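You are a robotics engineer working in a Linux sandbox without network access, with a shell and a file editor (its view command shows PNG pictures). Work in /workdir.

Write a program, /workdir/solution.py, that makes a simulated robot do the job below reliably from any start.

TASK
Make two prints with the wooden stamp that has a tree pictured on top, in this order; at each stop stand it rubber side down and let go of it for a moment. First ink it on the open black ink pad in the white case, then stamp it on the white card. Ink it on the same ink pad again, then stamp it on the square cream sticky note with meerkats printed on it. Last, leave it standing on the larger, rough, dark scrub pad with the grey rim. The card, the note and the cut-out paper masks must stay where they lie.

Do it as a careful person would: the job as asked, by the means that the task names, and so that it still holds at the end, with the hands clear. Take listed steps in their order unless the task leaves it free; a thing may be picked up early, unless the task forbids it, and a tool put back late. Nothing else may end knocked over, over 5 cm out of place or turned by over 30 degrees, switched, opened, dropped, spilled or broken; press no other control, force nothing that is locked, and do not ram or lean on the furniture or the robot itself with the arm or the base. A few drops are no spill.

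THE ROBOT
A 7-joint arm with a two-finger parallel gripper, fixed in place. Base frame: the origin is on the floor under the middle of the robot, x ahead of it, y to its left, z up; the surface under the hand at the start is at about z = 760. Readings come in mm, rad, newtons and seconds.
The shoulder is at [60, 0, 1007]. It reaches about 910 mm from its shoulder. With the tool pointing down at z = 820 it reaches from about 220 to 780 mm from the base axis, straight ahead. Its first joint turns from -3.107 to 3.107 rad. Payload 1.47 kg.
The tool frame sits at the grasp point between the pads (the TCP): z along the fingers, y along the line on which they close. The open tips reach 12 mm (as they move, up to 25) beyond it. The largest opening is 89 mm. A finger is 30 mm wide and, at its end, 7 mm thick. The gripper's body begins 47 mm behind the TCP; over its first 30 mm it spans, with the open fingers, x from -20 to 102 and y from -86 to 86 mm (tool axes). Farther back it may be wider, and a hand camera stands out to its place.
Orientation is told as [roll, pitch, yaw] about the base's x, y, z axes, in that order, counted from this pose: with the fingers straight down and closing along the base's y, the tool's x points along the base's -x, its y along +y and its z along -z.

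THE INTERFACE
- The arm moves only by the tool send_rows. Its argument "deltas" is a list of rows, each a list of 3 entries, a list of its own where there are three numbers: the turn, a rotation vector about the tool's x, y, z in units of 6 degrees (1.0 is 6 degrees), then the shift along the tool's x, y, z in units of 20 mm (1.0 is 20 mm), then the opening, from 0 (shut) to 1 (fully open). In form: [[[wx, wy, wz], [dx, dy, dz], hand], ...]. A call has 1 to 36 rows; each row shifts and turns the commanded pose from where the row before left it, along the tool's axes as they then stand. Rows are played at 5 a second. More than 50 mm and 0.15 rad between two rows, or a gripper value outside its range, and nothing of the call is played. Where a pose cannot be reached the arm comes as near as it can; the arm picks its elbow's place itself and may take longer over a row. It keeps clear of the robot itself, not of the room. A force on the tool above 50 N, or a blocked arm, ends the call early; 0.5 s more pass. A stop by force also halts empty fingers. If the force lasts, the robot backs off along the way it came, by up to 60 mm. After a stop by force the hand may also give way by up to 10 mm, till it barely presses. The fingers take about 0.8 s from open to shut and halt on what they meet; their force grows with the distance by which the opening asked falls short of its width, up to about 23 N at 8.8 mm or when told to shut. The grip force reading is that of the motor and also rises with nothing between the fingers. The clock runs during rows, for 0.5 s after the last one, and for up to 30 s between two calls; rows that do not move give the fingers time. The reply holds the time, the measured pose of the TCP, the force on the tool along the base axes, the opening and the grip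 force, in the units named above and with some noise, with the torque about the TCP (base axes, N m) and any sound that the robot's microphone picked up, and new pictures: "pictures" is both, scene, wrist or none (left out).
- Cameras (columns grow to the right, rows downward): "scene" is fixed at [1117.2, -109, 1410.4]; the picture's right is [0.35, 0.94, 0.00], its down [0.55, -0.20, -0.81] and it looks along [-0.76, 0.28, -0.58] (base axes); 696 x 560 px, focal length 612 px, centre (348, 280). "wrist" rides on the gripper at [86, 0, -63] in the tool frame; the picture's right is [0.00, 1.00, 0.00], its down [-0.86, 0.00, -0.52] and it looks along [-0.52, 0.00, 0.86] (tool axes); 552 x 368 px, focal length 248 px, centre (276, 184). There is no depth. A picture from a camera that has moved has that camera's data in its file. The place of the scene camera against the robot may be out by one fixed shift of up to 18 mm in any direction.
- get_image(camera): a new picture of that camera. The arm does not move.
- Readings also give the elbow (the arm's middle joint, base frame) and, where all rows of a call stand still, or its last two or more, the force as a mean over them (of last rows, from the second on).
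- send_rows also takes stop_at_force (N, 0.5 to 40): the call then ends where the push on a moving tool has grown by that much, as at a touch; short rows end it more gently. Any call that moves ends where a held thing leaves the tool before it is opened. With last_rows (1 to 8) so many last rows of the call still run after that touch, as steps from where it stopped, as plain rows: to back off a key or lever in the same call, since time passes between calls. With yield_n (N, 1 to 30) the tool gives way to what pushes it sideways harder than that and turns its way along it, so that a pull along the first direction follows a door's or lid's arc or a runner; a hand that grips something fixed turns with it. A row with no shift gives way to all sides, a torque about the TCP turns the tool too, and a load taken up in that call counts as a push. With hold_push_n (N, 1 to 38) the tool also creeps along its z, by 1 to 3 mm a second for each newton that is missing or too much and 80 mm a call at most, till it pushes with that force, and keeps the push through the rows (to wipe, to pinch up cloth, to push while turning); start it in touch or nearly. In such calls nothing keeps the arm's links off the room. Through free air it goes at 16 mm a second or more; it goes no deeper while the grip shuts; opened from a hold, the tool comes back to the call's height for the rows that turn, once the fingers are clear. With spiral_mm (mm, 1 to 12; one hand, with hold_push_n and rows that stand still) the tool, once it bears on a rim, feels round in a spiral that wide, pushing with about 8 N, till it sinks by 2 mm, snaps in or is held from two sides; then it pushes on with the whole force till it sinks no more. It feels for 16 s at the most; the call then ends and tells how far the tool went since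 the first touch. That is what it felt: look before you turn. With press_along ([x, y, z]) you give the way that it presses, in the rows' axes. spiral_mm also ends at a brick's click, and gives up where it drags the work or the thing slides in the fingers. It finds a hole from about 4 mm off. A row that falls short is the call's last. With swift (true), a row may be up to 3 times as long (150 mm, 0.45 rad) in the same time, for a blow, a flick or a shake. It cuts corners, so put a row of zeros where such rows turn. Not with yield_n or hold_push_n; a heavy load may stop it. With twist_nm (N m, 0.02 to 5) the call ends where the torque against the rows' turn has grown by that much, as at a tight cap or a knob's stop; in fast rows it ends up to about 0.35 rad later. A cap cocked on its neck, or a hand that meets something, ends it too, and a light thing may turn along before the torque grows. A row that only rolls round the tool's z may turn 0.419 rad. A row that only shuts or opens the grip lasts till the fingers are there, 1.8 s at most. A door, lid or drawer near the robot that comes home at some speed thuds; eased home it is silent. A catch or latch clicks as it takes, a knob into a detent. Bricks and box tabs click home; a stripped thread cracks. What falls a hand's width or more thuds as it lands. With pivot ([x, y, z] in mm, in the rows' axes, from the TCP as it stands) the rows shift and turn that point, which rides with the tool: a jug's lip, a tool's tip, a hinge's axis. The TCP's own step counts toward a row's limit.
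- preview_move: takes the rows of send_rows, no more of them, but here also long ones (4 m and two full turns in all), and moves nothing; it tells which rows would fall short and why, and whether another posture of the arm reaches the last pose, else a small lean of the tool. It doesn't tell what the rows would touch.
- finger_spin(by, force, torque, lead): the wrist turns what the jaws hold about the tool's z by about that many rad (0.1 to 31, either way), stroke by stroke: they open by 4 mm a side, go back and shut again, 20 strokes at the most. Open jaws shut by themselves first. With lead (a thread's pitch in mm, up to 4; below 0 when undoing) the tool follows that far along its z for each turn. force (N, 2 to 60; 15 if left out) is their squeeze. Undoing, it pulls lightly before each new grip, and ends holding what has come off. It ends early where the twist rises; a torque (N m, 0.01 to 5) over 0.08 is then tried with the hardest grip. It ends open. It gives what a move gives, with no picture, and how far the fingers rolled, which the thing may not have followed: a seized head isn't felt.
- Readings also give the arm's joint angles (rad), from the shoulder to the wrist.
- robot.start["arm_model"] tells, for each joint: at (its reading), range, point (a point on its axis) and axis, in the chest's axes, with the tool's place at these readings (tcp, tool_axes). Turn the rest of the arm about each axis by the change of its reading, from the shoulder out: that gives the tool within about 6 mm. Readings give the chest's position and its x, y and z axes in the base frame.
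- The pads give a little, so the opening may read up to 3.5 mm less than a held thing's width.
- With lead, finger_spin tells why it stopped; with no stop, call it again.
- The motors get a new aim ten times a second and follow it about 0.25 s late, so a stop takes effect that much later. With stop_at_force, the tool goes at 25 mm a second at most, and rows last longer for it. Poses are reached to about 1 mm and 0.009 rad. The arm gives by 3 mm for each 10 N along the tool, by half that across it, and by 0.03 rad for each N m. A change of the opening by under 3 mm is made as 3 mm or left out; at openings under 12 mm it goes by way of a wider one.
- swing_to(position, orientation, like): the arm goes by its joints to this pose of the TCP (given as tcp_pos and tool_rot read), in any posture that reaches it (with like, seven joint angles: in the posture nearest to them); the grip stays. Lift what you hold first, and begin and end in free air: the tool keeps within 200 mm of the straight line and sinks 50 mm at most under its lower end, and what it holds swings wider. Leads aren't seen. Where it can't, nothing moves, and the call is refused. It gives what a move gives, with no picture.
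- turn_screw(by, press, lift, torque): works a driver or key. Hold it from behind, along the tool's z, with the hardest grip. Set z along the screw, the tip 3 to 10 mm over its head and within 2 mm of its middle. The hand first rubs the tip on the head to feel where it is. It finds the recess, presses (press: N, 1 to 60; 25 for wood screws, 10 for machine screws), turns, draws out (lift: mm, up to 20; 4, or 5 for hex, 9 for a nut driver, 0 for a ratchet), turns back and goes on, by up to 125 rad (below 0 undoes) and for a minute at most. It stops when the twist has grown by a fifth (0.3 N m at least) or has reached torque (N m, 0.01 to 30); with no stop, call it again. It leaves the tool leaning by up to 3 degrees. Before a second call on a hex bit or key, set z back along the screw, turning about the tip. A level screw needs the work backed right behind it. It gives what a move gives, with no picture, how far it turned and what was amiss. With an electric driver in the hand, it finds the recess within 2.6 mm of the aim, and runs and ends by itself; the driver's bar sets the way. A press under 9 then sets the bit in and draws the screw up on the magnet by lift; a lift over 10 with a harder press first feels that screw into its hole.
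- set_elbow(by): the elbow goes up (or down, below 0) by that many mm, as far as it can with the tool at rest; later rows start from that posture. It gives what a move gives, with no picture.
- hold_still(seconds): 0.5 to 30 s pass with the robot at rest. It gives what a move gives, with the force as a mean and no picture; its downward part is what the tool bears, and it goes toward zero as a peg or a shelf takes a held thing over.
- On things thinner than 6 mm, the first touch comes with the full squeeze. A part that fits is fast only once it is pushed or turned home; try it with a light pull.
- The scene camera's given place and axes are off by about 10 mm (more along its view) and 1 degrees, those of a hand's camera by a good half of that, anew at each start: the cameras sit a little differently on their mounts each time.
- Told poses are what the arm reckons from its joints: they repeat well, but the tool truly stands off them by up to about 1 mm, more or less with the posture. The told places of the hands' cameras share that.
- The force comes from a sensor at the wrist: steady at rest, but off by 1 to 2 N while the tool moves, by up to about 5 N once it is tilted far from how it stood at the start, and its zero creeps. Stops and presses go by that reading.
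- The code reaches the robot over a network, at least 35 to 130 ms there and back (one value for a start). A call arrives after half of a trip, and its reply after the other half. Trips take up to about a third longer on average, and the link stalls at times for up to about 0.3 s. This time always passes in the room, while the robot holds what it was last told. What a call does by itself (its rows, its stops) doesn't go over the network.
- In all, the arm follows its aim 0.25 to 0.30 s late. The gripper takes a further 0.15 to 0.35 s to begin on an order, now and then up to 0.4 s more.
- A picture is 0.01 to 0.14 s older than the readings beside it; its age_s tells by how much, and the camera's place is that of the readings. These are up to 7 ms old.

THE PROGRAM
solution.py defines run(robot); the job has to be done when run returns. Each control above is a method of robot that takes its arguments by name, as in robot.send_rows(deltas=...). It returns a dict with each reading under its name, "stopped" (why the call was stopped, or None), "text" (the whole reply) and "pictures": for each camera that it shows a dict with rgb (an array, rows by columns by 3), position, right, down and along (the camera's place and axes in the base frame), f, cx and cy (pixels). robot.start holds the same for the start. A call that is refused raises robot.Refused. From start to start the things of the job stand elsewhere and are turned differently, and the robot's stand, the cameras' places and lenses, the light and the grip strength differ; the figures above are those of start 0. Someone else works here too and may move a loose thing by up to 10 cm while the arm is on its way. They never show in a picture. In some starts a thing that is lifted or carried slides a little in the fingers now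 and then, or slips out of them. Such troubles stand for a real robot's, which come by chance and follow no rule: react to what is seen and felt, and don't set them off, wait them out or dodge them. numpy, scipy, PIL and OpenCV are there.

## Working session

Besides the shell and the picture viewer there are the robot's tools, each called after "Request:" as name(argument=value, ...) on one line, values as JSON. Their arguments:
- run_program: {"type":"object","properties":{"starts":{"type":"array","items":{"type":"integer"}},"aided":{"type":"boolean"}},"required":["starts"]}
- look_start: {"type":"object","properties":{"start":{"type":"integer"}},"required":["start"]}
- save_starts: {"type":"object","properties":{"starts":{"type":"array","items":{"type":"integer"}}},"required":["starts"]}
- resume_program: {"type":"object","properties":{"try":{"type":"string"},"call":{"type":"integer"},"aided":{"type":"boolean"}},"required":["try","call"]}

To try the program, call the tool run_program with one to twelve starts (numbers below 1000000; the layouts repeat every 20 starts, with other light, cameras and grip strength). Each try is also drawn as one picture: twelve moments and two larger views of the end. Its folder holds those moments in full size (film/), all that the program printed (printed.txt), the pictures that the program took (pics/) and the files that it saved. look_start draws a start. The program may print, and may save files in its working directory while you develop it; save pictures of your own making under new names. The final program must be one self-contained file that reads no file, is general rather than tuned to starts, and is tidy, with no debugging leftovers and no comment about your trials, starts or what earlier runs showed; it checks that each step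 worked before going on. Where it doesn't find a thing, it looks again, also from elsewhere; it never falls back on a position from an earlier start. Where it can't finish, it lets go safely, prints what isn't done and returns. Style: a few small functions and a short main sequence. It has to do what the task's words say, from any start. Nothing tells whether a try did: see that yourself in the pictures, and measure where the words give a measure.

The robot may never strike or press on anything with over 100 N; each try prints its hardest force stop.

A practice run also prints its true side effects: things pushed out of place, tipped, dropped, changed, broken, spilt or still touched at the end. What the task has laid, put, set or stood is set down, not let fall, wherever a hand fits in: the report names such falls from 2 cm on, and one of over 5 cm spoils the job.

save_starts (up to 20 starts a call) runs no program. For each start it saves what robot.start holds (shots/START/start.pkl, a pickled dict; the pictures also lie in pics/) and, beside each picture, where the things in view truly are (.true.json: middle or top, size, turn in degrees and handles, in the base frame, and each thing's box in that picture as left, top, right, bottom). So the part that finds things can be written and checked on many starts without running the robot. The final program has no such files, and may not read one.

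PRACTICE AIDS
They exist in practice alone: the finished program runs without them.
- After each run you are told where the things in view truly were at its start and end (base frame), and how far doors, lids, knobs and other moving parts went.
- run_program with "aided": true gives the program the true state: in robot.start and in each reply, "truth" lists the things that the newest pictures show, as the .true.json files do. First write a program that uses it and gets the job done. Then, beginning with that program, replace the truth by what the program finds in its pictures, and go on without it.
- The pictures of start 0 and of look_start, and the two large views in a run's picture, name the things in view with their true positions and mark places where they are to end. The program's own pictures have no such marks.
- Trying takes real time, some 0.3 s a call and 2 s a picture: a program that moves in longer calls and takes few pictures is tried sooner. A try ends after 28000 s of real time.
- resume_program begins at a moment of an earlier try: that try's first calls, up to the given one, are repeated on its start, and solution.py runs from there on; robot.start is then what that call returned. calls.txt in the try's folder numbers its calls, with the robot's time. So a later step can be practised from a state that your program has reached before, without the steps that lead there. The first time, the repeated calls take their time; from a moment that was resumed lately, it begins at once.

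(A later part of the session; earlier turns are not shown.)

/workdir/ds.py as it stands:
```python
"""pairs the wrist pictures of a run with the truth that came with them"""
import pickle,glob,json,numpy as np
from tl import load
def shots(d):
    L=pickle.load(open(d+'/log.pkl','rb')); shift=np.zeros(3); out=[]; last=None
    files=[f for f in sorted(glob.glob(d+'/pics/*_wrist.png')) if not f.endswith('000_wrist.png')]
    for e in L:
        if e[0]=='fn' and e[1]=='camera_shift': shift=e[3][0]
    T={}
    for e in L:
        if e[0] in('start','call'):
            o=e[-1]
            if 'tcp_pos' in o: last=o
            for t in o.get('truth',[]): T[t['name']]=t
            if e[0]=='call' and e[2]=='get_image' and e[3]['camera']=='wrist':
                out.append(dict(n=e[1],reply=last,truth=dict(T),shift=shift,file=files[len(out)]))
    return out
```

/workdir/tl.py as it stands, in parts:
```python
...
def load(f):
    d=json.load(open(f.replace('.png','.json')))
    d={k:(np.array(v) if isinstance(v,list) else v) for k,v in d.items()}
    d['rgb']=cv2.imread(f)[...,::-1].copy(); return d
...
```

Request:
run_program(starts=[6,42,9,10,11,12,13,14,18,19], aided=true)

```text
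start 6: the program ran to its end; ended at 366 s after 278 calls; force stops 0; side effects: none; picture: runs/017_start6/film.png
truly, at the start (base frame, mm): wooden tree stamp middle [270.0, 61.0, 772.0], turned 78.0 degrees; black ink pad middle [693.0, 238.0, 777.0], turned -84.0 degrees; white stamped card middle [559.0, 455.0, 763.0], its own corners [[508.0, 519.0, 763.0], [508.0, 392.0, 763.0], [610.0, 392.0, 763.0], [610.0, 519.0, 763.0]], 100% lying open; stamped sticky note middle [538.0, 307.0, 765.0], its own corners [[500.0, 345.0, 763.0], [501.0, 269.0, 763.0], [576.0, 269.0, 768.0], [575.0, 345.0, 768.0]], 100% lying open; stamp scrub pad middle [347.0, 256.0, 767.0], turned -180.0 degrees
truly, at the end (base frame, mm): wooden tree stamp middle [339.0, 253.0, 787.0], turned 180.0 degrees; black ink pad middle [694.0, 240.0, 777.0], turned -84.0 degrees; white stamped card middle [559.0, 456.0, 763.0], its own corners [[507.0, 519.0, 763.0], [509.0, 392.0, 763.0], [611.0, 394.0, 763.0], [609.0, 521.0, 763.0]], 100% lying open; stamped sticky note middle [538.0, 307.0, 763.0], its own corners [[500.0, 345.0, 763.0], [501.0, 269.0, 763.0], [576.0, 270.0, 763.0], [576.0, 346.0, 763.0]], 100% lying open; stamp scrub pad middle [347.0, 256.0, 767.0], turned -180.0 degrees; curled spare mask middle [510.0, 205.0, 764.0], its own corners [[495.0, 239.0, 763.0], [497.0, 171.0, 763.0], [535.0, 193.0, 767.0], [537.0, 204.0, 767.0]], 100% lying open; curled spare mask middle [581.0, 231.0, 764.0], its own corners [[574.0, 268.0, 764.0], [559.0, 203.0, 764.0], [603.0, 214.0, 766.0], [608.0, 224.0, 766.0]], 100% lying open; flat meerkat mask middle [524.0, 419.0, 764.0], its own corners [[509.0, 453.0, 764.0], [510.0, 386.0, 763.0], [549.0, 408.0,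 764.0], [551.0, 419.0, 764.0]], 100% lying open; grid paper pad middle [617.0, 379.0, 761.0], turned -90.0 degrees; cream card middle [515.0, -60.0, 760.0], its own corners [[475.0, -10.0, 760.0], [481.0, -114.0, 760.0], [555.0, -111.0, 760.0], [549.0, -6.0, 760.0]], 100% lying open; ink pad lid middle [694.0, 239.0, 767.0], turned -84.0 degrees
truly, parts that move: lid of the red ink pad turns from 0 (shut) to 170 (open) degrees: -0 at the start, -0 to -0 on the way, -0 at the end
Both prints are made, and the stamp stands on the scrub pad.

start 42: the program ran to its end; ended at 1501 s after 848 calls; force stops 0; side effects: tree stamp tipped; picture: runs/017_start42/film.png
truly, at the start (base frame, mm): wooden tree stamp middle [361.0, 148.0, 772.0], turned -77.0 degrees; black ink pad middle [743.0, 238.0, 777.0], turned -84.0 degrees; white stamped card middle [609.0, 455.0, 763.0], its own corners [[558.0, 519.0, 763.0], [558.0, 392.0, 763.0], [660.0, 392.0, 763.0], [660.0, 519.0, 763.0]], 100% lying open; stamped sticky note middle [588.0, 307.0, 765.0], its own corners [[550.0, 345.0, 763.0], [551.0, 269.0, 763.0], [626.0, 269.0, 768.0], [625.0, 345.0, 768.0]], 100% lying open; stamp scrub pad middle [428.0, 483.0, 767.0], turned 17.0 degrees
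truly, at the end (base frame, mm): wooden tree stamp middle [714.0, 328.0, 775.0], turned 105.0 degrees; black ink pad middle [743.0, 238.0, 777.0], turned -84.0 degrees; white stamped card middle [609.0, 455.0, 763.0], its own corners [[558.0, 518.0, 763.0], [558.0, 391.0, 763.0], [660.0, 391.0, 763.0], [660.0, 518.0, 763.0]], 100% lying open; stamped sticky note middle [588.0, 307.0, 765.0], its own corners [[550.0, 345.0, 763.0], [551.0, 269.0, 763.0], [626.0, 269.0, 768.0], [625.0, 345.0, 768.0]], 100% lying open; stamp scrub pad middle [428.0, 483.0, 767.0], turned 17.0 degrees; cream card middle [565.0, -60.0, 760.0], its own corners [[525.0, -10.0, 760.0], [531.0, -114.0, 760.0], [605.0, -111.0, 760.0], [599.0, -6.0, 760.0]], 100% lying open
truly, parts that move: lid of the red ink pad turns from 0 (shut) to 170 (open) degrees: -0 at the start, -0 to -0 on the way, -0 at the end; lid of the blue ink pad turns from 0 (shut) to 170 (open) degrees: -0 at the start, -0 to -0 on the way, -0 at the end; lid of the green ink pad turns from 0 (shut) to 170 (open) degrees: -0 at the start, -0 to -0 on the way, -0 at the end
On the way to the sticky note: the arm stopped in row 5: the held thing left the tool; the commanded pose is now the measured one.
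On the way to the sticky note: the tree stamp is not to be seen.
On the way to the ink pad: the tree stamp is not to be seen.
On the way to the ink pad: the tree stamp is not to be seen.
On the way to the ink pad: the tree stamp is not to be seen.
On the way to the ink pad: the tree stamp is not to be seen.
On the way to the ink pad: the tree stamp is not to be seen.
On the way to the ink pad: the tree stamp is not to be seen.
Stopped: the stamp could not be stood on the ink pad. Not done: the print on the note, the stamp's place on the scrub pad.

start 9: the program ran to its end; ended at 324 s after 228 calls; force stops 0; side effects: none; picture: runs/017_start9/film.png
truly, at the start (base frame, mm): wooden tree stamp middle [323.0, 160.0, 772.0], turned -57.0 degrees; black ink pad middle [693.0, 238.0, 777.0], turned -84.0 degrees; white stamped card middle [559.0, 455.0, 763.0], its own corners [[508.0, 519.0, 763.0], [508.0, 392.0, 763.0], [610.0, 392.0, 763.0], [610.0, 519.0, 763.0]], 100% lying open; stamped sticky note middle [538.0, 307.0, 765.0], its own corners [[500.0, 345.0, 763.0], [501.0, 269.0, 763.0], [576.0, 269.0, 768.0], [575.0, 345.0, 768.0]], 100% lying open; stamp scrub pad middle [316.0, 306.0, 767.0], turned -66.0 degrees; curled spare mask middle [510.0, 205.0, 764.0], its own corners [[495.0, 239.0, 763.0], [496.0, 171.0, 763.0], [534.0, 193.0, 767.0], [537.0, 204.0, 767.0]], 100% lying open; flat meerkat mask middle [524.0, 419.0, 764.0], its own corners [[510.0, 453.0, 764.0], [510.0, 385.0, 763.0], [549.0, 407.0, 764.0], [551.0, 418.0, 764.0]], 100% lying open
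truly, at the end (base frame, mm): wooden tree stamp middle [320.0, 309.0, 787.0], turned -66.0 degrees; black ink pad middle [693.0, 239.0, 777.0], turned -84.0 degrees; white stamped card middle [559.0, 455.0, 763.0], its own corners [[508.0, 518.0, 763.0], [509.0, 391.0, 763.0], [611.0, 392.0, 763.0], [609.0, 519.0, 763.0]], 100% lying open; stamped sticky note middle [538.0, 307.0, 763.0], its own corners [[500.0, 345.0, 763.0], [501.0, 269.0, 763.0], [576.0, 270.0, 763.0], [576.0, 346.0, 763.0]], 100% lying open; stamp scrub pad middle [316.0, 306.0, 767.0], turned -66.0 degrees; curled spare mask middle [510.0, 205.0, 764.0], its own corners [[495.0, 239.0, 763.0], [496.0, 171.0, 763.0], [534.0, 193.0, 767.0], [537.0, 204.0, 767.0]], 100% lying open; flat meerkat mask middle [524.0, 418.0, 764.0], its own corners [[510.0, 452.0, 764.0], [510.0, 385.0, 763.0], [549.0, 407.0, 764.0], [551.0, 418.0, 764.0]], 100% lying open; curled spare mask middle [581.0, 231.0, 764.0], its own corners [[574.0, 268.0, 764.0], [559.0, 203.0, 764.0], [603.0, 214.0, 766.0], [608.0, 224.0, 766.0]], 100% lying open; grid paper pad middle [617.0, 379.0, 761.0], turned -90.0 degrees; ink pad lid middle [693.0, 239.0, 767.0], turned -84.0 degrees; cream card middle [515.0, -60.0, 760.0], its own corners [[475.0, -10.0, 760.0], [481.0, -114.0, 760.0], [555.0, -111.0, 760.0], [549.0, -6.0, 760.0]], 100% lying open
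truly, parts that move: lid of the red ink pad turns from 0 (shut) to 170 (open) degrees: -0 at the start, -0 to -0 on the way, -0 at the end
On the way to the ink pad: the stamp is no longer under the hand.
Both prints are made, and the stamp stands on the scrub pad.

start 10: the program ran to its end; ended at 285 s after 213 calls; force stops 0; side effects: none; picture: runs/017_start10/film.png
truly, at the start (base frame, mm): wooden tree stamp middle [377.0, -74.0, 772.0], turned -130.0 degrees; black ink pad middle [693.0, 288.0, 777.0], turned -84.0 degrees; white stamped card middle [559.0, 505.0, 763.0], its own corners [[508.0, 569.0, 763.0], [508.0, 442.0, 763.0], [610.0, 442.0, 763.0], [610.0, 569.0, 763.0]], 100% lying open; stamped sticky note middle [538.0, 357.0, 765.0], its own corners [[500.0, 395.0, 763.0], [501.0, 319.0, 763.0], [576.0, 319.0, 768.0], [575.0, 395.0, 768.0]], 100% lying open; stamp scrub pad middle [375.0, 260.0, 767.0], turned -166.0 degrees; curled spare mask middle [510.0, 255.0, 764.0], its own corners [[495.0, 289.0, 763.0], [496.0, 221.0, 763.0], [534.0, 243.0, 767.0], [537.0, 254.0, 767.0]], 100% lying open; curled spare mask middle [581.0, 281.0, 764.0], its own corners [[574.0, 318.0, 764.0], [558.0, 253.0, 764.0], [603.0, 264.0, 766.0], [608.0, 274.0, 766.0]], 100% lying open; flat meerkat mask middle [524.0, 469.0, 764.0], its own corners [[510.0, 503.0, 764.0], [510.0, 435.0, 763.0], [549.0, 457.0, 764.0], [551.0, 468.0, 764.0]], 100% lying open; grid paper pad middle [617.0, 429.0, 761.0], turned -90.0 degrees; ink pad lid middle [693.0, 288.0, 767.0], turned -84.0 degrees; cream card middle [515.0, -10.0, 760.0], its own corners [[475.0, 40.0, 760.0], [481.0, -64.0, 760.0], [555.0, -61.0, 760.0], [549.0, 44.0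, 760.0]], 100% lying open; meerkat stamp middle [692.0, 544.0, 783.0], turned -87.0 degrees; lid of the red ink pad middle [647.0, 0.0, 777.0], turned to -0.0 degrees (shut 0.0, open 170.0); red ink pad middle [650.0, 0.0, 767.0], turned -90.0 degrees; large acrylic block middle [698.0, 539.0, 771.0], turned -86.0 degrees
truly, at the end (base frame, mm): wooden tree stamp middle [369.0, 257.0, 787.0], turned -76.0 degrees; black ink pad middle [694.0, 289.0, 777.0], turned -84.0 degrees; white stamped card middle [560.0, 506.0, 763.0], its own corners [[508.0, 569.0, 763.0], [510.0, 442.0, 763.0], [612.0, 443.0, 763.0], [610.0, 570.0, 763.0]], 100% lying open; stamped sticky note middle [538.0, 357.0, 763.0], its own corners [[500.0, 395.0, 763.0], [501.0, 319.0, 763.0], [576.0, 319.0, 763.0], [576.0, 395.0, 763.0]], 100% lying open; stamp scrub pad middle [375.0, 260.0, 767.0], turned -166.0 degrees; curled spare mask middle [510.0, 255.0, 764.0], its own corners [[495.0, 289.0, 763.0], [497.0, 221.0, 763.0], [535.0, 243.0, 767.0], [537.0, 254.0, 767.0]], 100% lying open; curled spare mask middle [581.0, 281.0, 764.0], its own corners [[574.0, 318.0, 764.0], [559.0, 253.0, 764.0], [603.0, 264.0, 766.0], [608.0, 274.0, 766.0]], 100% lying open; flat meerkat mask middle [525.0, 469.0, 764.0], its own corners [[510.0, 502.0, 764.0], [511.0, 435.0, 763.0], [550.0, 457.0, 764.0], [552.0, 468.0, 764.0]], 100% lying open; cream card middle [515.0, -10.0, 760.0], its own corners [[475.0, 40.0, 760.0], [481.0, -64.0, 760.0], [555.0, -61.0, 760.0], [549.0, 44.0, 760.0]], 100% lying open; grid paper pad middle [617.0, 429.0, 761.0], turned -90.0 degrees; ink pad lid middle [694.0, 288.0, 767.0], turned -84.0 degrees; lid of the red ink pad middle [647.0, 0.0, 777.0], turned to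 -0.0 degrees (shut 0.0, open 170.0); red ink pad middle [650.0, 0.0, 767.0], turned -90.0 degrees
truly, parts that move: lid of the red ink pad turns from 0 (shut) to 170 (open) degrees: -0 at the start, -0 to -0 on the way, -0 at the end; lid of the blue ink pad turns from 0 (shut) to 170 (open) degrees: -0 at the start, -0 to -0 on the way, -0 at the end
Both prints are made, and the stamp stands on the scrub pad.

start 11: the program ran to its end; ended at 298 s after 221 calls; force stops 0; side effects: none; picture: runs/017_start11/film.png
truly, at the start (base frame, mm): wooden tree stamp middle [376.0, 105.0, 772.0], turned 69.0 degrees; black ink pad middle [693.0, 238.0, 777.0], turned -84.0 degrees; white stamped card middle [559.0, 455.0, 763.0], its own corners [[508.0, 519.0, 763.0], [508.0, 392.0, 763.0], [610.0, 392.0, 763.0], [610.0, 519.0, 763.0]], 100% lying open; stamped sticky note middle [538.0, 307.0, 765.0], its own corners [[500.0, 345.0, 763.0], [501.0, 269.0, 763.0], [576.0, 269.0, 768.0], [575.0, 345.0, 768.0]], 100% lying open; stamp scrub pad middle [250.0, 316.0, 767.0], turned 111.0 degrees; cream card middle [515.0, -60.0, 760.0], its own corners [[475.0, -10.0, 760.0], [481.0, -114.0, 760.0], [555.0, -111.0, 760.0], [549.0, -6.0, 760.0]], 100% lying open; curled spare mask middle [510.0, 205.0, 764.0], its own corners [[495.0, 239.0, 763.0], [496.0, 171.0, 763.0], [534.0, 193.0, 767.0], [537.0, 204.0, 767.0]], 100% lying open; curled spare mask middle [581.0, 231.0, 764.0], its own corners [[574.0, 268.0, 764.0], [558.0, 203.0, 764.0], [603.0, 214.0, 766.0], [608.0, 224.0, 766.0]], 100% lying open; lid of the red ink pad middle [647.0, -50.0, 777.0], turned to -0.0 degrees (shut 0.0, open 170.0); red ink pad middle [650.0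, -50.0, 767.0], turned -90.0 degrees; blue card middle [510.0, -200.0, 760.0], its own corners [[477.0, -145.0, 760.0], [469.0, -250.0, 760.0], [543.0, -255.0, 760.0], [551.0, -150.0, 760.0]], 100% lying open; ink pad lid middle [693.0, 238.0, 767.0], turned -84.0 degrees; lid of the blue ink pad middle [647.0, -200.0, 777.0], turned to -0.0 degrees (shut 0.0, open 170.0); blue ink pad middle [650.0, -200.0, 767.0], turned -90.0 degrees; grid paper pad middle [617.0, 379.0, 761.0], turned -90.0 degrees; flat meerkat mask middle [524.0, 419.0, 764.0], its own corners [[510.0, 453.0, 764.0], [510.0, 385.0, 763.0], [549.0, 407.0, 764.0], [551.0, 418.0, 764.0]], 100% lying open
truly, at the end (base frame, mm): wooden tree stamp middle [254.0, 316.0, 787.0], turned 110.0 degrees; black ink pad middle [694.0, 239.0, 777.0], turned -84.0 degrees; white stamped card middle [559.0, 456.0, 763.0], its own corners [[509.0, 519.0, 763.0], [508.0, 392.0, 763.0], [610.0, 392.0, 763.0], [610.0, 519.0, 763.0]], 100% lying open; stamped sticky note middle [538.0, 307.0, 763.0], its own corners [[500.0, 345.0, 763.0], [501.0, 269.0, 763.0], [576.0, 269.0, 763.0], [576.0, 345.0, 763.0]], 100% lying open; stamp scrub pad middle [250.0, 316.0, 767.0], turned 111.0 degrees; curled spare mask middle [510.0, 205.0, 764.0], its own corners [[495.0, 239.0, 763.0], [496.0, 171.0, 763.0], [534.0, 193.0, 767.0], [537.0, 204.0, 767.0]], 100% lying open; flat meerkat mask middle [524.0, 419.0, 764.0], its own corners [[509.0, 453.0, 764.0], [509.0, 386.0, 763.0], [548.0, 407.0, 764.0], [551.0, 418.0, 764.0]], 100% lying open; curled spare mask middle [581.0, 231.0, 764.0], its own corners [[574.0, 268.0, 764.0], [559.0, 203.0, 764.0], [603.0, 214.0, 766.0], [608.0, 224.0, 766.0]], 100% lying open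; grid paper pad middle [617.0, 379.0, 761.0], turned -90.0 degrees
truly, parts that move: lid of the red ink pad turns from 0 (shut) to 170 (open) degrees: -0 at the start, -0 to -0 on the way, -0 at the end; lid of the blue ink pad turns from 0 (shut) to 170 (open) degrees: -0 at the start, -0 to -0 on the way, -0 at the end
Both prints are made, and the stamp stands on the scrub pad.

start 12: the program ran to its end; ended at 294 s after 221 calls; force stops 0; side effects: none; picture: runs/017_start12/film.png
truly, at the start (base frame, mm): wooden tree stamp middle [421.0, 94.0, 772.0], turned -92.0 degrees; black ink pad middle [743.0, 238.0, 777.0], turned -84.0 degrees; white stamped card middle [609.0, 455.0, 763.0], its own corners [[558.0, 519.0, 763.0], [558.0, 392.0, 763.0], [660.0, 392.0, 763.0], [660.0, 519.0, 763.0]], 100% lying open; stamped sticky note middle [588.0, 307.0, 765.0], its own corners [[550.0, 345.0, 763.0], [551.0, 269.0, 763.0], [626.0, 269.0, 768.0], [625.0, 345.0, 768.0]], 100% lying open; stamp scrub pad middle [433.0, 426.0, 767.0], turned -156.0 degrees; curled spare mask middle [560.0, 205.0, 764.0], its own corners [[545.0, 239.0, 763.0], [546.0, 171.0, 763.0], [584.0, 193.0, 767.0], [587.0, 204.0, 767.0]], 100% lying open; curled spare mask middle [631.0, 231.0, 764.0], its own corners [[624.0, 268.0, 764.0], [608.0, 203.0, 764.0], [653.0, 214.0, 766.0], [658.0, 224.0, 766.0]], 100% lying open; flat meerkat mask middle [574.0, 419.0, 764.0], its own corners [[560.0, 453.0, 764.0], [560.0, 385.0, 763.0], [599.0, 407.0, 764.0], [601.0, 418.0, 764.0]], 100% lying open; cream card middle [565.0, -60.0, 760.0], its own corners [[525.0, -10.0, 760.0], [531.0, -114.0, 760.0], [605.0, -111.0, 760.0], [599.0, -6.0, 760.0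]], 100% lying open; grid paper pad middle [667.0, 379.0, 761.0], turned -90.0 degrees
truly, at the end (base frame, mm): wooden tree stamp middle [438.0, 428.0, 787.0], turned -65.0 degrees; black ink pad middle [743.0, 238.0, 777.0], turned -84.0 degrees; white stamped card middle [610.0, 455.0, 763.0], its own corners [[559.0, 518.0, 763.0], [560.0, 391.0, 763.0], [662.0, 392.0, 763.0], [660.0, 519.0, 763.0]], 100% lying open; stamped sticky note middle [588.0, 307.0, 763.0], its own corners [[550.0, 345.0, 763.0], [551.0, 269.0, 763.0], [626.0, 269.0, 763.0], [626.0, 345.0, 763.0]], 100% lying open; stamp scrub pad middle [433.0, 426.0, 767.0], turned -156.0 degrees; flat meerkat mask middle [575.0, 418.0, 764.0], its own corners [[561.0, 452.0, 764.0], [562.0, 384.0, 763.0], [600.0, 406.0, 764.0], [603.0, 417.0, 764.0]], 100% lying open; curled spare mask middle [560.0, 205.0, 764.0], its own corners [[545.0, 239.0, 763.0], [547.0, 171.0, 763.0], [584.0, 193.0, 767.0], [587.0, 204.0, 767.0]], 100% lying open; grid paper pad middle [667.0, 379.0, 761.0], turned -90.0 degrees; curled spare mask middle [631.0, 231.0, 764.0], its own corners [[624.0, 268.0, 764.0], [609.0, 203.0, 764.0], [653.0, 214.0, 766.0], [658.0, 224.0, 766.0]], 100% lying open; meerkat stamp middle [742.0, 494.0, 783.0], turned -87.0 degrees; large acrylic block middle [749.0, 489.0, 771.0], turned -86.0 degrees; ink pad lid middle [743.0, 238.0, 767.0], turned -84.0 degrees
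truly, parts that move: lid of the red ink pad turns from 0 (shut) to 170 (open) degrees: -0 at the start, -0 to -0 on the way, -0 at the end; lid of the blue ink pad turns from 0 (shut) to 170 (open) degrees: -0 at the start, -0 to -0 on the way, -0 at the end
Both prints are made, and the stamp stands on the scrub pad.

start 13: the program ran to its end; ended at 294 s after 221 calls; force stops 0; side effects: none; picture: runs/017_start13/film.png
truly, at the start (base frame, mm): wooden tree stamp middle [352.0, 126.0, 772.0], turned 160.0 degrees; black ink pad middle [743.0, 238.0, 777.0], turned -84.0 degrees; white stamped card middle [609.0, 455.0, 763.0], its own corners [[558.0, 519.0, 763.0], [558.0, 392.0, 763.0], [660.0, 392.0, 763.0], [660.0, 519.0, 763.0]], 100% lying open; stamped sticky note middle [588.0, 307.0, 765.0], its own corners [[550.0, 345.0, 763.0], [551.0, 269.0, 763.0], [626.0, 269.0, 768.0], [625.0, 345.0, 768.0]], 100% lying open; stamp scrub pad middle [321.0, 258.0, 767.0], turned -35.0 degrees; cream card middle [565.0, -60.0, 760.0], its own corners [[525.0, -10.0, 760.0], [531.0, -114.0, 760.0], [605.0, -111.0, 760.0], [599.0, -6.0, 760.0]], 100% lying open; blue card middle [560.0, -200.0, 760.0], its own corners [[527.0, -145.0, 760.0], [519.0, -250.0, 760.0], [593.0, -255.0, 760.0], [601.0, -150.0, 760.0]], 100% lying open; lid of the red ink pad middle [697.0, -50.0, 777.0], turned to -0.0 degrees (shut 0.0, open 170.0); lid of the blue ink pad middle [697.0, -200.0, 777.0], turned to -0.0 degrees (shut 0.0, open 170.0); pink card middle [565.0, -345.0, 760.0], its own corners [[526.0, -294.0, 760.0], [530.0, -399.0, 760.0], [604.0, -396.0, 760.0], [600.0, -291.0, 760.0]], 100% lying open; red ink pad middle [700.0,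 -50.0, 767.0], turned -90.0 degrees; blue ink pad middle [700.0, -200.0, 767.0], turned -90.0 degrees; lid of the green ink pad middle [697.0, -350.0, 777.0], turned to -0.0 degrees (shut 0.0, open 170.0); green ink pad middle [700.0, -350.0, 767.0], turned -90.0 degrees; curled spare mask middle [560.0, 205.0, 764.0], its own corners [[545.0, 239.0, 763.0], [546.0, 171.0, 763.0], [584.0, 193.0, 767.0], [587.0, 204.0, 767.0]], 100% lying open
truly, at the end (base frame, mm): wooden tree stamp middle [325.0, 259.0, 787.0], turned -125.0 degrees; black ink pad middle [744.0, 240.0, 777.0], turned -84.0 degrees; white stamped card middle [609.0, 456.0, 763.0], its own corners [[558.0, 519.0, 763.0], [559.0, 392.0, 763.0], [661.0, 393.0, 763.0], [659.0, 520.0, 763.0]], 100% lying open; stamped sticky note middle [588.0, 307.0, 763.0], its own corners [[550.0, 345.0, 763.0], [551.0, 269.0, 763.0], [626.0, 269.0, 763.0], [626.0, 345.0, 763.0]], 100% lying open; stamp scrub pad middle [321.0, 258.0, 767.0], turned -35.0 degrees; curled spare mask middle [560.0, 205.0, 764.0], its own corners [[545.0, 239.0, 763.0], [547.0, 171.0, 763.0], [585.0, 193.0, 767.0], [587.0, 204.0, 767.0]], 100% lying open; flat meerkat mask middle [574.0, 419.0, 764.0], its own corners [[559.0, 453.0, 764.0], [560.0, 385.0, 763.0], [599.0, 407.0, 764.0], [601.0, 418.0, 764.0]], 100% lying open; curled spare mask middle [631.0, 231.0, 764.0], its own corners [[624.0, 268.0, 764.0], [609.0, 203.0, 764.0], [653.0, 214.0, 766.0], [658.0, 224.0, 766.0]], 100% lying open; grid paper pad middle [667.0, 379.0, 761.0], turned -90.0 degrees; cream card middle [565.0, -60.0, 760.0], its own corners [[525.0, -10.0, 760.0], [531.0, -114.0, 760.0], [605.0, -111.0, 760.0], [599.0, -6.0, 760.0]], 100% lying open
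truly, parts that move: lid of the red ink pad turns from 0 (shut) to 170 (open) degrees: -0 at the start, -0 to -0 on the way, -0 at the end; lid of the blue ink pad turns from 0 (shut) to 170 (open) degrees: -0 at the start, -0 to -0 on the way, -0 at the end; lid of the green ink pad turns from 0 (shut) to 170 (open) degrees: -0 at the start, -0 to -0 on the way, -0 at the end
Both prints are made, and the stamp stands on the scrub pad.

start 14: the program ran to its end; ended at 296 s after 218 calls; force stops 0; side effects: none; picture: runs/017_start14/film.png
truly, at the start (base frame, mm): wooden tree stamp middle [559.0, 111.0, 772.0], turned 3.0 degrees; black ink pad middle [693.0, 288.0, 777.0], turned -84.0 degrees; white stamped card middle [559.0, 505.0, 763.0], its own corners [[508.0, 569.0, 763.0], [508.0, 442.0, 763.0], [610.0, 442.0, 763.0], [610.0, 569.0, 763.0]], 100% lying open; stamped sticky note middle [538.0, 357.0, 765.0], its own corners [[500.0, 395.0, 763.0], [501.0, 319.0, 763.0], [576.0, 319.0, 768.0], [575.0, 395.0, 768.0]], 100% lying open; stamp scrub pad middle [342.0, 526.0, 767.0], turned -14.0 degrees; flat meerkat mask middle [524.0, 469.0, 764.0], its own corners [[510.0, 503.0, 764.0], [510.0, 435.0, 763.0], [549.0, 457.0, 764.0], [551.0, 468.0, 764.0]], 100% lying open; curled spare mask middle [510.0, 255.0, 764.0], its own corners [[495.0, 289.0, 763.0], [496.0, 221.0, 763.0], [534.0, 243.0, 767.0], [537.0, 254.0, 767.0]], 100% lying open; grid paper pad middle [617.0, 429.0, 761.0], turned -90.0 degrees; curled spare mask middle [581.0, 281.0, 764.0], its own corners [[574.0, 318.0, 764.0], [558.0, 253.0, 764.0], [603.0, 264.0, 766.0], [608.0, 274.0, 766.0]], 100% lying open
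truly, at the end (base frame, mm): wooden tree stamp middle [343.0, 525.0, 787.0], turned 76.0 degrees; black ink pad middle [693.0, 287.0, 777.0], turned -84.0 degrees; white stamped card middle [560.0, 505.0, 763.0], its own corners [[510.0, 569.0, 763.0], [509.0, 442.0, 763.0], [610.0, 441.0, 763.0], [612.0, 568.0, 763.0]], 100% lying open; stamped sticky note middle [538.0, 357.0, 763.0], its own corners [[500.0, 395.0, 763.0], [501.0, 319.0, 763.0], [576.0, 319.0, 763.0], [576.0, 395.0, 763.0]], 100% lying open; stamp scrub pad middle [342.0, 526.0, 767.0], turned -14.0 degrees; flat meerkat mask middle [524.0, 469.0, 764.0], its own corners [[510.0, 503.0, 764.0], [510.0, 436.0, 763.0], [549.0, 457.0, 764.0], [552.0, 468.0, 764.0]], 100% lying open; grid paper pad middle [617.0, 429.0, 761.0], turned -90.0 degrees; curled spare mask middle [510.0, 255.0, 764.0], its own corners [[495.0, 289.0, 763.0], [497.0, 221.0, 763.0], [534.0, 243.0, 767.0], [537.0, 254.0, 767.0]], 100% lying open; curled spare mask middle [581.0, 281.0, 764.0], its own corners [[574.0, 318.0, 764.0], [559.0, 253.0, 764.0], [603.0, 264.0, 766.0], [608.0, 274.0, 766.0]], 100% lying open; meerkat stamp middle [692.0, 544.0, 783.0], turned -87.0 degrees; large acrylic block middle [699.0, 539.0, 771.0], turned -86.0 degrees
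truly, parts that move: lid of the red ink pad turns from 0 (shut) to 170 (open) degrees: -0 at the start, -0 to -0 on the way, -0 at the end; lid of the blue ink pad turns from 0 (shut) to 170 (open) degrees: -0 at the start, -0 to -0 on the way, -0 at the end
Both prints are made, and the stamp stands on the scrub pad.

start 18: the program ran to its end; ended at 294 s after 213 calls; force stops 0; side effects: none; picture: runs/017_start18/film.png
truly, at the start (base frame, mm): wooden tree stamp middle [375.0, -188.0, 772.0], turned -133.0 degrees; black ink pad middle [693.0, 188.0, 777.0], turned -84.0 degrees; white stamped card middle [559.0, 405.0, 763.0], its own corners [[508.0, 469.0, 763.0], [508.0, 342.0, 763.0], [610.0, 342.0, 763.0], [610.0, 469.0, 763.0]], 100% lying open; stamped sticky note middle [538.0, 257.0, 765.0], its own corners [[500.0, 295.0, 763.0], [501.0, 219.0, 763.0], [576.0, 219.0, 768.0], [575.0, 295.0, 768.0]], 100% lying open; stamp scrub pad middle [302.0, 144.0, 767.0], turned -78.0 degrees; flat meerkat mask middle [524.0, 369.0, 764.0], its own corners [[510.0, 403.0, 764.0], [510.0, 335.0, 763.0], [549.0, 357.0, 764.0], [551.0, 368.0, 764.0]], 100% lying open
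truly, at the end (base frame, mm): wooden tree stamp middle [302.0, 145.0, 787.0], turned -79.0 degrees; black ink pad middle [693.0, 188.0, 777.0], turned -84.0 degrees; white stamped card middle [559.0, 405.0, 763.0], its own corners [[509.0, 468.0, 763.0], [509.0, 341.0, 763.0], [610.0, 342.0, 763.0], [610.0, 469.0, 763.0]], 100% lying open; stamped sticky note middle [538.0, 257.0, 763.0], its own corners [[500.0, 295.0, 763.0], [501.0, 219.0, 763.0], [576.0, 219.0, 763.0], [576.0, 295.0, 763.0]], 100% lying open; stamp scrub pad middle [302.0, 144.0, 767.0], turned -78.0 degrees; curled spare mask middle [510.0, 155.0, 764.0], its own corners [[495.0, 189.0, 763.0], [496.0, 121.0, 763.0], [534.0, 143.0, 767.0], [537.0, 154.0, 767.0]], 100% lying open; curled spare mask middle [581.0, 181.0, 764.0], its own corners [[574.0, 218.0, 764.0], [559.0, 153.0, 764.0], [603.0, 164.0, 766.0], [608.0, 174.0, 766.0]], 100% lying open; flat meerkat mask middle [524.0, 368.0, 764.0], its own corners [[510.0, 402.0, 764.0], [510.0, 335.0, 763.0], [549.0, 356.0, 764.0], [551.0, 367.0, 764.0]], 100% lying open; cream card middle [515.0, -110.0, 760.0], its own corners [[475.0, -60.0, 760.0], [481.0, -164.0, 760.0], [555.0, -161.0, 760.0], [549.0, -56.0, 760.0]], 100% lying open; grid paper pad middle [617.0, 329.0, 761.0], turned -90.0 degrees; ink pad lid middle [693.0, 188.0, 767.0], turned -84.0 degrees; lid of the red ink pad middle [647.0, -100.0, 777.0], turned to -0.0 degrees (shut 0.0, open 170.0)
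truly, parts that move: lid of the red ink pad turns from 0 (shut) to 170 (open) degrees: -0 at the start, -0 to -0 on the way, -0 at the end; lid of the blue ink pad turns from 0 (shut) to 170 (open) degrees: -0 at the start, -0 to -0 on the way, -0 at the end; lid of the green ink pad turns from 0 (shut) to 170 (open) degrees: -0 at the start, -0 to -0 on the way, -0 at the end
Both prints are made, and the stamp stands on the scrub pad.

start 19: the program ran to its end; ended at 287 s after 210 calls; force stops 0; side effects: none; picture: runs/017_start19/film.png
truly, at the start (base frame, mm): wooden tree stamp middle [596.0, 87.0, 772.0], turned -149.0 degrees; black ink pad middle [743.0, 188.0, 777.0], turned -84.0 degrees; white stamped card middle [609.0, 405.0, 763.0], its own corners [[558.0, 469.0, 763.0], [558.0, 342.0, 763.0], [660.0, 342.0, 763.0], [660.0, 469.0, 763.0]], 100% lying open; stamped sticky note middle [588.0, 257.0, 765.0], its own corners [[550.0, 295.0, 763.0], [551.0, 219.0, 763.0], [626.0, 219.0, 768.0], [625.0, 295.0, 768.0]], 100% lying open; stamp scrub pad middle [368.0, 53.0, 767.0], turned -30.0 degrees; flat meerkat mask middle [574.0, 369.0, 764.0], its own corners [[560.0, 403.0, 764.0], [560.0, 335.0, 763.0], [599.0, 357.0, 764.0], [601.0, 368.0, 764.0]], 100% lying open
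truly, at the end (base frame, mm): wooden tree stamp middle [372.0, 52.0, 787.0], turned 150.0 degrees; black ink pad middle [744.0, 189.0, 777.0], turned -84.0 degrees; white stamped card middle [609.0, 406.0, 763.0], its own corners [[557.0, 469.0, 763.0], [559.0, 342.0, 763.0], [661.0, 343.0, 763.0], [659.0, 470.0, 763.0]], 100% lying open; stamped sticky note middle [588.0, 257.0, 763.0], its own corners [[550.0, 295.0, 763.0], [551.0, 219.0, 763.0], [626.0, 219.0, 763.0], [626.0, 295.0, 763.0]], 100% lying open; stamp scrub pad middle [368.0, 53.0, 767.0], turned -30.0 degrees; curled spare mask middle [560.0, 155.0, 764.0], its own corners [[545.0, 189.0, 763.0], [547.0, 121.0, 763.0], [585.0, 143.0, 767.0], [587.0, 154.0, 767.0]], 100% lying open; cream card middle [565.0, -110.0, 760.0], its own corners [[525.0, -60.0, 760.0], [531.0, -164.0, 760.0], [605.0, -161.0, 760.0], [599.0, -56.0, 760.0]], 100% lying open; curled spare mask middle [631.0, 181.0, 764.0], its own corners [[624.0, 218.0, 764.0], [609.0, 153.0, 764.0], [653.0, 164.0, 766.0], [658.0, 174.0, 766.0]], 100% lying open; blue card middle [560.0, -250.0, 760.0], its own corners [[527.0, -195.0, 760.0], [519.0, -300.0, 760.0], [593.0, -305.0, 760.0], [601.0, -200.0, 760.0]], 100% lying open; lid of the red ink pad middle [697.0, -100.0, 777.0], turned to -0.0 degrees (shut 0.0, open 170.0); red ink pad middle [700.0, -100.0, 767.0], turned -90.0 degrees; flat meerkat mask middle [574.0, 369.0, 764.0], its own corners [[559.0, 403.0, 764.0], [560.0, 335.0, 763.0], [599.0, 357.0, 764.0], [601.0, 368.0, 764.0]], 100% lying open
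truly, parts that move: lid of the red ink pad turns from 0 (shut) to 170 (open) degrees: -0 at the start, -0 to -0 on the way, -0 at the end; lid of the blue ink pad turns from 0 (shut) to 170 (open) degrees: -0 at the start, -0 to -0 on the way, -0 at the end
Both prints are made, and the stamp stands on the scrub pad.
```

```bash
cd /workdir && python3 sm.py runs/017_* | cut -c1-330; python3 rd.py c runs/017_start42 | grep -n -B8 -A6 "left the tool" | cut -c1-170
```

```text
017_start10
  shift [-4.8 -2.2 13. ] 0.47
   ink 0.98/5 0.96/4 0.98/6 0.98/6 0.96/5 0.98/6 0.98/6 | card 0.78/2 0.78/1 | note 0.91/2 0.91/3 | scrub 0.96/4 0.99/8 0.99/15 0.96/4 0.97/4
   press [(8.3, 0.5), (6.4, 2.3), (7.5, 1.0), (7.7, 2.3)] release z 788T 766 788T 769 776T []
017_start11
  shift [ 0.5  1.  13.2] 0.47
   ink 0.98/5 0.98/6 0.98/5 0.98/5 0.98/7 0.98/5 0.98/5 | card 0.79/2 0.77/0 | note 0.91/2 0.90/2 | scrub 0.98/3 0.97/3 0.98/3 0.98/3
   press [(7.5, 1.3), (8.2, 1.9), (7.7, 0.7), (7.8, 1.8)] release z 788T 767 788T 767 776T []
017_start12
  shift [-1.8 -5.   8.2] 0.37
   ink 0.98/4 0.97/3 0.98/4 0.98/5 0.97/3 0.98/5 0.98/5 | card 0.76/3 0.76/2 | note 0.88/1 0.89/1 | scrub 0.97/3 0.99/2 0.97/3 0.97/3
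   press [(7.8, 0.7), (7.8, 1.7), (6.8, 0.5), (7.1, 3.0)] release z 788T 768 788T 768 776T []
017_start13
  shift [ 5.2 -3.5  2.2] 0.47
   ink 0.97/6 0.97/5 0.97/6 0.97/7 0.97/5 0.97/7 0.97/7 | card 0.67/4 0.68/4 | note 0.85/2 0.85/4 | scrub 0.95/3 0.96/4 0.95/3 0.95/3
   press [(6.9, 1.4), (8.6, 3.9), (8.1, 0.6), (7.2, 1.4)] release z 788T 766 788T 768 776T []
017_start14
  shift [ 6.  -2.5  2. ] 0.42
   ink 0.98/4 0.97/3 0.98/4 0.98/4 0.97/3 0.98/4 0.98/4 | card 0.76/1 0.75/3 | note 0.87/1 0.90/1 | scrub 0.96/2 0.96/3 0.96/3 0.97/3
   press [(7.0, 0.7), (8.3, 2.2), (7.3, 0.8), (6.6, 0.9)] release z 788T 766 788T 768 776T []
017_start18
  shift [-4.8 -8.8 -5.8] 0.56
   ink 0.97/2 0.96/4 0.98/2 0.98/3 0.97/4 0.98/3 0.98/3 | card 0.75/3 0.74/2 | note 0.86/1 0.87/1 | scrub 0.98/1 0.97/2 0.98/1 0.98/1
   press [(7.3, 0.2), (8.6, 2.2), (7.3, 0.5), (7.5, 2.9)] release z 788T 765 788T 768 776T []
017_start19
  shift [ 0.8 -5.5  6.5] 0.44
   ink 0.98/4 0.97/3 0.98/4 0.98/4 0.96/4 0.98/4 0.98/4 | card 0.79/3 0.78/3 | note 0.91/1 0.91/1 | scrub 0.98/3 0.98/2 0.97/3 0.98/3
   press [(8.0, 1.2), (7.2, 3.6), (7.0, 0.8), (7.9, 2.9)] release z 788T 767 788T 769 777T []
017_start42
  shift [-4.  -4.  14.8] 0.46
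   ink 0.98/5 0.96/6 0.98/4 0.97/5 0.96/3 0.98/5 0.98/5 | card 0.77/3 0.77/2 | note 0.91/1
   press [(7.1, 1.3), (7.7, 0.6), (7.7, 0.8)] release z 788T 767 788T [(157, ' the held thing left the too')]
017_start6
  shift [1.2 2.8 8.2] 0.44
   ink 0.98/3 0.97/8 0.98/3 0.98/3 0.98/6 0.98/3 0.98/3 | card 0.79/3 0.78/3 | note 0.92/0 0.92/1 | scrub 0.97/1 0.98/9 0.98/20 0.95/28 0.97/1 0.98/9 0.98/20 0.95/27 0.97/1 0.98/9 0.98/16 0.97/1 0.96/1
   press [(6.8, 0.7), (8.7, 3.6), (7.1, 0.5), (6.4, 3.2)] release z 788T 769 788T 768 776T 776T 776T []
017_start9
  shift [-0.2 -2.2 -4.8] 0.44
   ink 0.98/5 0.98/5 0.97/4 0.98/4 0.98/4 0.97/4 0.98/5 0.98/5 | card 0.77/2 0.76/2 | note 0.91/1 0.92/2 | scrub 0.96/2 0.96/3 0.96/2 0.96/2
   press [(6.9, 0.4), (7.9, 4.3), (8.0, 1.4), (6.8, 1.4)] release z 788T 767 788T 767 776T []
101-143 send_ 8 t 200.0 [ 643.1  349.5 1000.2] F [ 0.5 -0.1 -0.1] w 88.8  
102-145 send_ 7 t 202.2 [561.9 292.9 914.8] F [0.4 0.1 0. ] w 88.8  
103-149 send_ 3 t 204.4 [562.  292.9 914.9] F [0.5 0.1 0. ] w 58.0  
104-150 send_ 7 t 206.6 [743.8 237.9 852.1] F [ 0.   0.3 -0.1] w 58.0  
105-152 send_ 2 t 207.9 [744.4 238.4 843.4] F [0.2 0.2 0.2] w 58.0  
106-153 send_ 4 t 209.6 [743.6 238.7 817.1] F [ 0.3  0.3 -0.2] w 58.0  
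107-154 send_ 3 t 211.2 [743.6 238.7 817.4] F [0.1 0.3 0. ] w 40.4  
108-155 send_ 3 t 212.4 [743.7 238.7 835. ] F [ 0.3  0.4 -0.6] w 40.4  
109:157 send_ 9 t 214.2 [646.1 285.7 835.9] F [ 0.1 -0.1 -0.2] w 0.0 stopped in row 5: the held thing left the tool; the commanded pose is now the measured one 
110-158 send_ 3 t 216.2 [646.5 285.7 835.9] F [-0.2  0.6 -0.3] w 57.6  
111-159 send_ 3 t 217.4 [645.9 285.8 870.1] F [-0.1  0.5 -0.2] w 57.6  
112-160 send_ 3 t 219.2 [646.1 285.7 870.1] F [ 0.   0.3 -0.2] w 88.8  
113-161 send_ 7 t 221.3 [619.2 272.7 934.7] F [ 0.   0.1 -0.2] w 88.8  
114-163 send_ 4 t 223.0 [619.2 272.7 934.7] F [ 0.   0.3 -0.3] w 88.8  
115-165 send_ 5 t 225.0 [619.1 273.1 894.7] F [0.  0.2 0.1] w 88.8  
```

View /workdir/runs/017_start42/film.png

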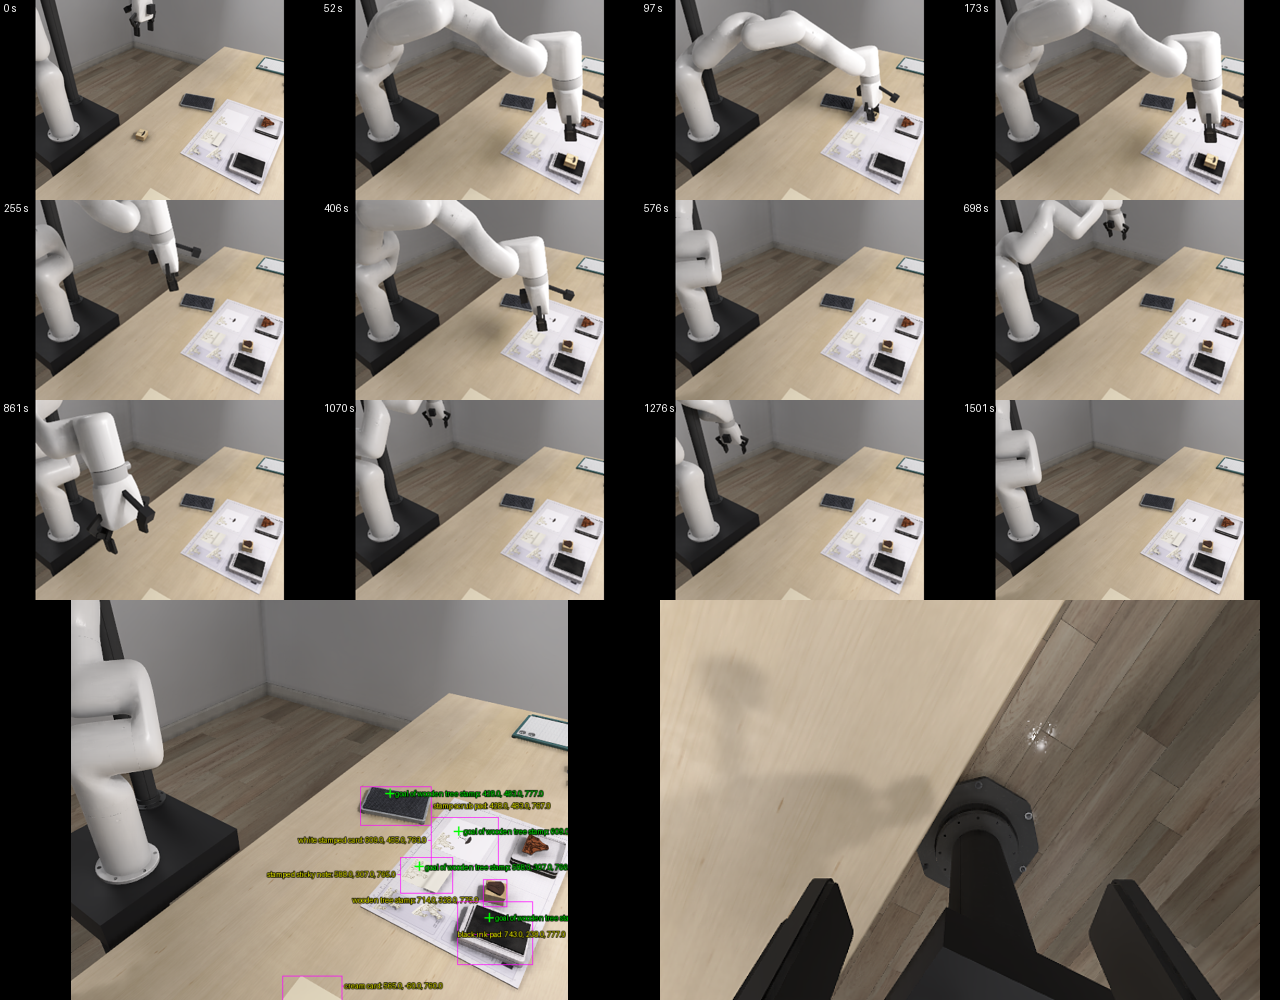

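```bash
cd /workdir && python3 - <<'E'
import pickle,numpy as np
L=pickle.load(open('runs/017_start42/log.pkl','rb'))
for e in L:
    if e[0]=='call' and 150<e[1]<168:
        o=e[-1]
        s=[t for t in o.get('truth',[]) if t['name']=='wooden tree stamp']
        print(e[1],e[2],{k:v for k,v in s[0].items() if k not in('name','box')} if s else '')
        if e[1] in(155,157): print(o['text'])
E
python3 - <<'E'
import ds
for s in ds.shots('runs/017_start42'):
    if 150<s['n']<175: print(s['n'],s['file'],s['reply']['tcp_pos'])
E
```

```text
151 get_image {'centre': [749.0, 239.0, 798.0], 'size': [40.0, 36.0, 25.0], 'yaw': -84.0, 'tilt': 0, 'foot_top_z': [786.0, 811.0]}
152 send_rows {'centre': [749.0, 239.0, 798.0], 'size': [40.0, 36.0, 25.0], 'yaw': -84.0, 'tilt': 0, 'foot_top_z': [786.0, 811.0]}
153 send_rows {'centre': [749.0, 239.0, 798.0], 'size': [40.0, 36.0, 25.0], 'yaw': -84.0, 'tilt': 0, 'foot_top_z': [786.0, 811.0]}
154 send_rows {'centre': [749.0, 239.0, 798.0], 'size': [40.0, 36.0, 25.0], 'yaw': -84.0, 'tilt': 0, 'foot_top_z': [786.0, 811.0]}
155 send_rows {'centre': [749.0, 239.0, 816.0], 'size': [40.0, 36.0, 25.0], 'yaw': -84.0, 'tilt': 0, 'foot_top_z': [804.0, 829.0]}
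time: 212.4
tcp_pos: [743.7, 238.7, 835.0]
tool_rot: [0.004, 0.258, -3.039]
ft_force: [0.3, 0.4, -0.6]
ft_torque: [-0.05, 0.03, -0.01]
gripper_width: 40.4
gripper_force: 28.2
joint angles: [0.367, 0.85, -0.023, 1.25, -0.068, 0.794, 0.291]
elbow: [297.8, 90.1, 1160.9]
joints allow a turn about the tool's z of: [3.142, -3.665]
chest position: [0.0, -0.1, 1007.0]
chest axes: [[1.0, 0.0, 0.0], [0.0, 1.0, 0.0], [0.0, 0.0, 1.0]]
156 preview_move {'centre': [749.0, 239.0, 816.0], 'size': [40.0, 36.0, 25.0], 'yaw': -84.0, 'tilt': 0, 'foot_top_z': [804.0, 829.0]}
157 send_rows {'centre': [714.0, 328.0, 775.0], 'size': [40.0, 36.0, 25.0], 'yaw': 105.0, 'tilt': 180, 'foot_top_z': [763.0, 788.0]}
time: 214.2
tcp_pos: [646.1, 285.7, 835.9]
tool_rot: [0.003, 0.262, -3.098]
ft_force: [0.1, -0.1, -0.2]
ft_torque: [0.0, 0.01, 0.0]
gripper_width: 0.0
gripper_force: 21.7
joint angles: [0.538, 0.602, -0.07, 1.67, -0.126, 0.639, 0.534]
elbow: [242.0, 103.9, 1219.1]
joints allow a turn about the tool's z of: [3.142, -4.014]
chest position: [0.0, -0.1, 1007.0]
chest axes: [[1.0, 0.0, 0.0], [0.0, 1.0, 0.0], [0.0, 0.0, 1.0]]
stopped in row 5: the held thing left the tool; the commanded pose is now the measured one
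158 send_rows {'centre': [714.0, 328.0, 775.0], 'size': [40.0, 36.0, 25.0], 'yaw': 105.0, 'tilt': 180, 'foot_top_z': [763.0, 788.0]}
159 send_rows {'centre': [714.0, 328.0, 775.0], 'size': [40.0, 36.0, 25.0], 'yaw': 105.0, 'tilt': 180, 'foot_top_z': [763.0, 788.0]}
160 send_rows {'centre': [714.0, 328.0, 775.0], 'size': [40.0, 36.0, 25.0], 'yaw': 105.0, 'tilt': 180, 'foot_top_z': [763.0, 788.0]}
161 send_rows {'centre': [714.0, 328.0, 775.0], 'size': [40.0, 36.0, 25.0], 'yaw': 105.0, 'tilt': 180, 'foot_top_z': [763.0, 788.0]}
162 get_image {'centre': [714.0, 328.0, 775.0], 'size': [40.0, 36.0, 25.0], 'yaw': 105.0, 'tilt': 180, 'foot_top_z': [763.0, 788.0]}
163 send_rows {'centre': [714.0, 328.0, 775.0], 'size': [40.0, 36.0, 25.0], 'yaw': 105.0, 'tilt': 180, 'foot_top_z': [763.0, 788.0]}
164 get_image {'centre': [714.0, 328.0, 775.0], 'size': [40.0, 36.0, 25.0], 'yaw': 105.0, 'tilt': 180, 'foot_top_z': [763.0, 788.0]}
165 send_rows {'centre': [714.0, 328.0, 775.0], 'size': [40.0, 36.0, 25.0], 'yaw': 105.0, 'tilt': 180, 'foot_top_z': [763.0, 788.0]}
166 get_image {'centre': [714.0, 328.0, 775.0], 'size': [40.0, 36.0, 25.0], 'yaw': 105.0, 'tilt': 180, 'foot_top_z': [763.0, 788.0]}
167 get_image {'centre': [714.0, 328.0, 775.0], 'size': [40.0, 36.0, 25.0], 'yaw': 105.0, 'tilt': 180, 'foot_top_z': [763.0, 788.0]}
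151 runs/017_start42/pics/178_wrist.png [743.8, 237.9, 852.1]
162 runs/017_start42/pics/191_wrist.png [619.2, 272.7, 934.7]
164 runs/017_start42/pics/193_wrist.png [619.2, 272.7, 934.7]
166 runs/017_start42/pics/195_wrist.png [619.1, 273.1, 894.7]
169 runs/017_start42/pics/198_wrist.png [400.6, 345.6, 934.8]
171 runs/017_start42/pics/200_wrist.png [400.7, 345.6, 934.8]
173 runs/017_start42/pics/202_wrist.png [399.9, 345.3, 894.7]
```

```bash
cd /workdir && python3 - <<'E'
import cv2,numpy as np
a=cv2.imread('runs/017_start42/pics/191_wrist.png'); b=cv2.imread('runs/017_start42/pics/195_wrist.png')
top=np.hstack([a,b])
z=[cv2.resize(x,None,fx=4,fy=4,interpolation=cv2.INTER_CUBIC) for x in (a[10:102,170:308],b[0:92,160:298])]
cv2.imwrite('v/a.png',np.vstack([top,np.hstack(z)]))
E
```

```text
(no output)
```

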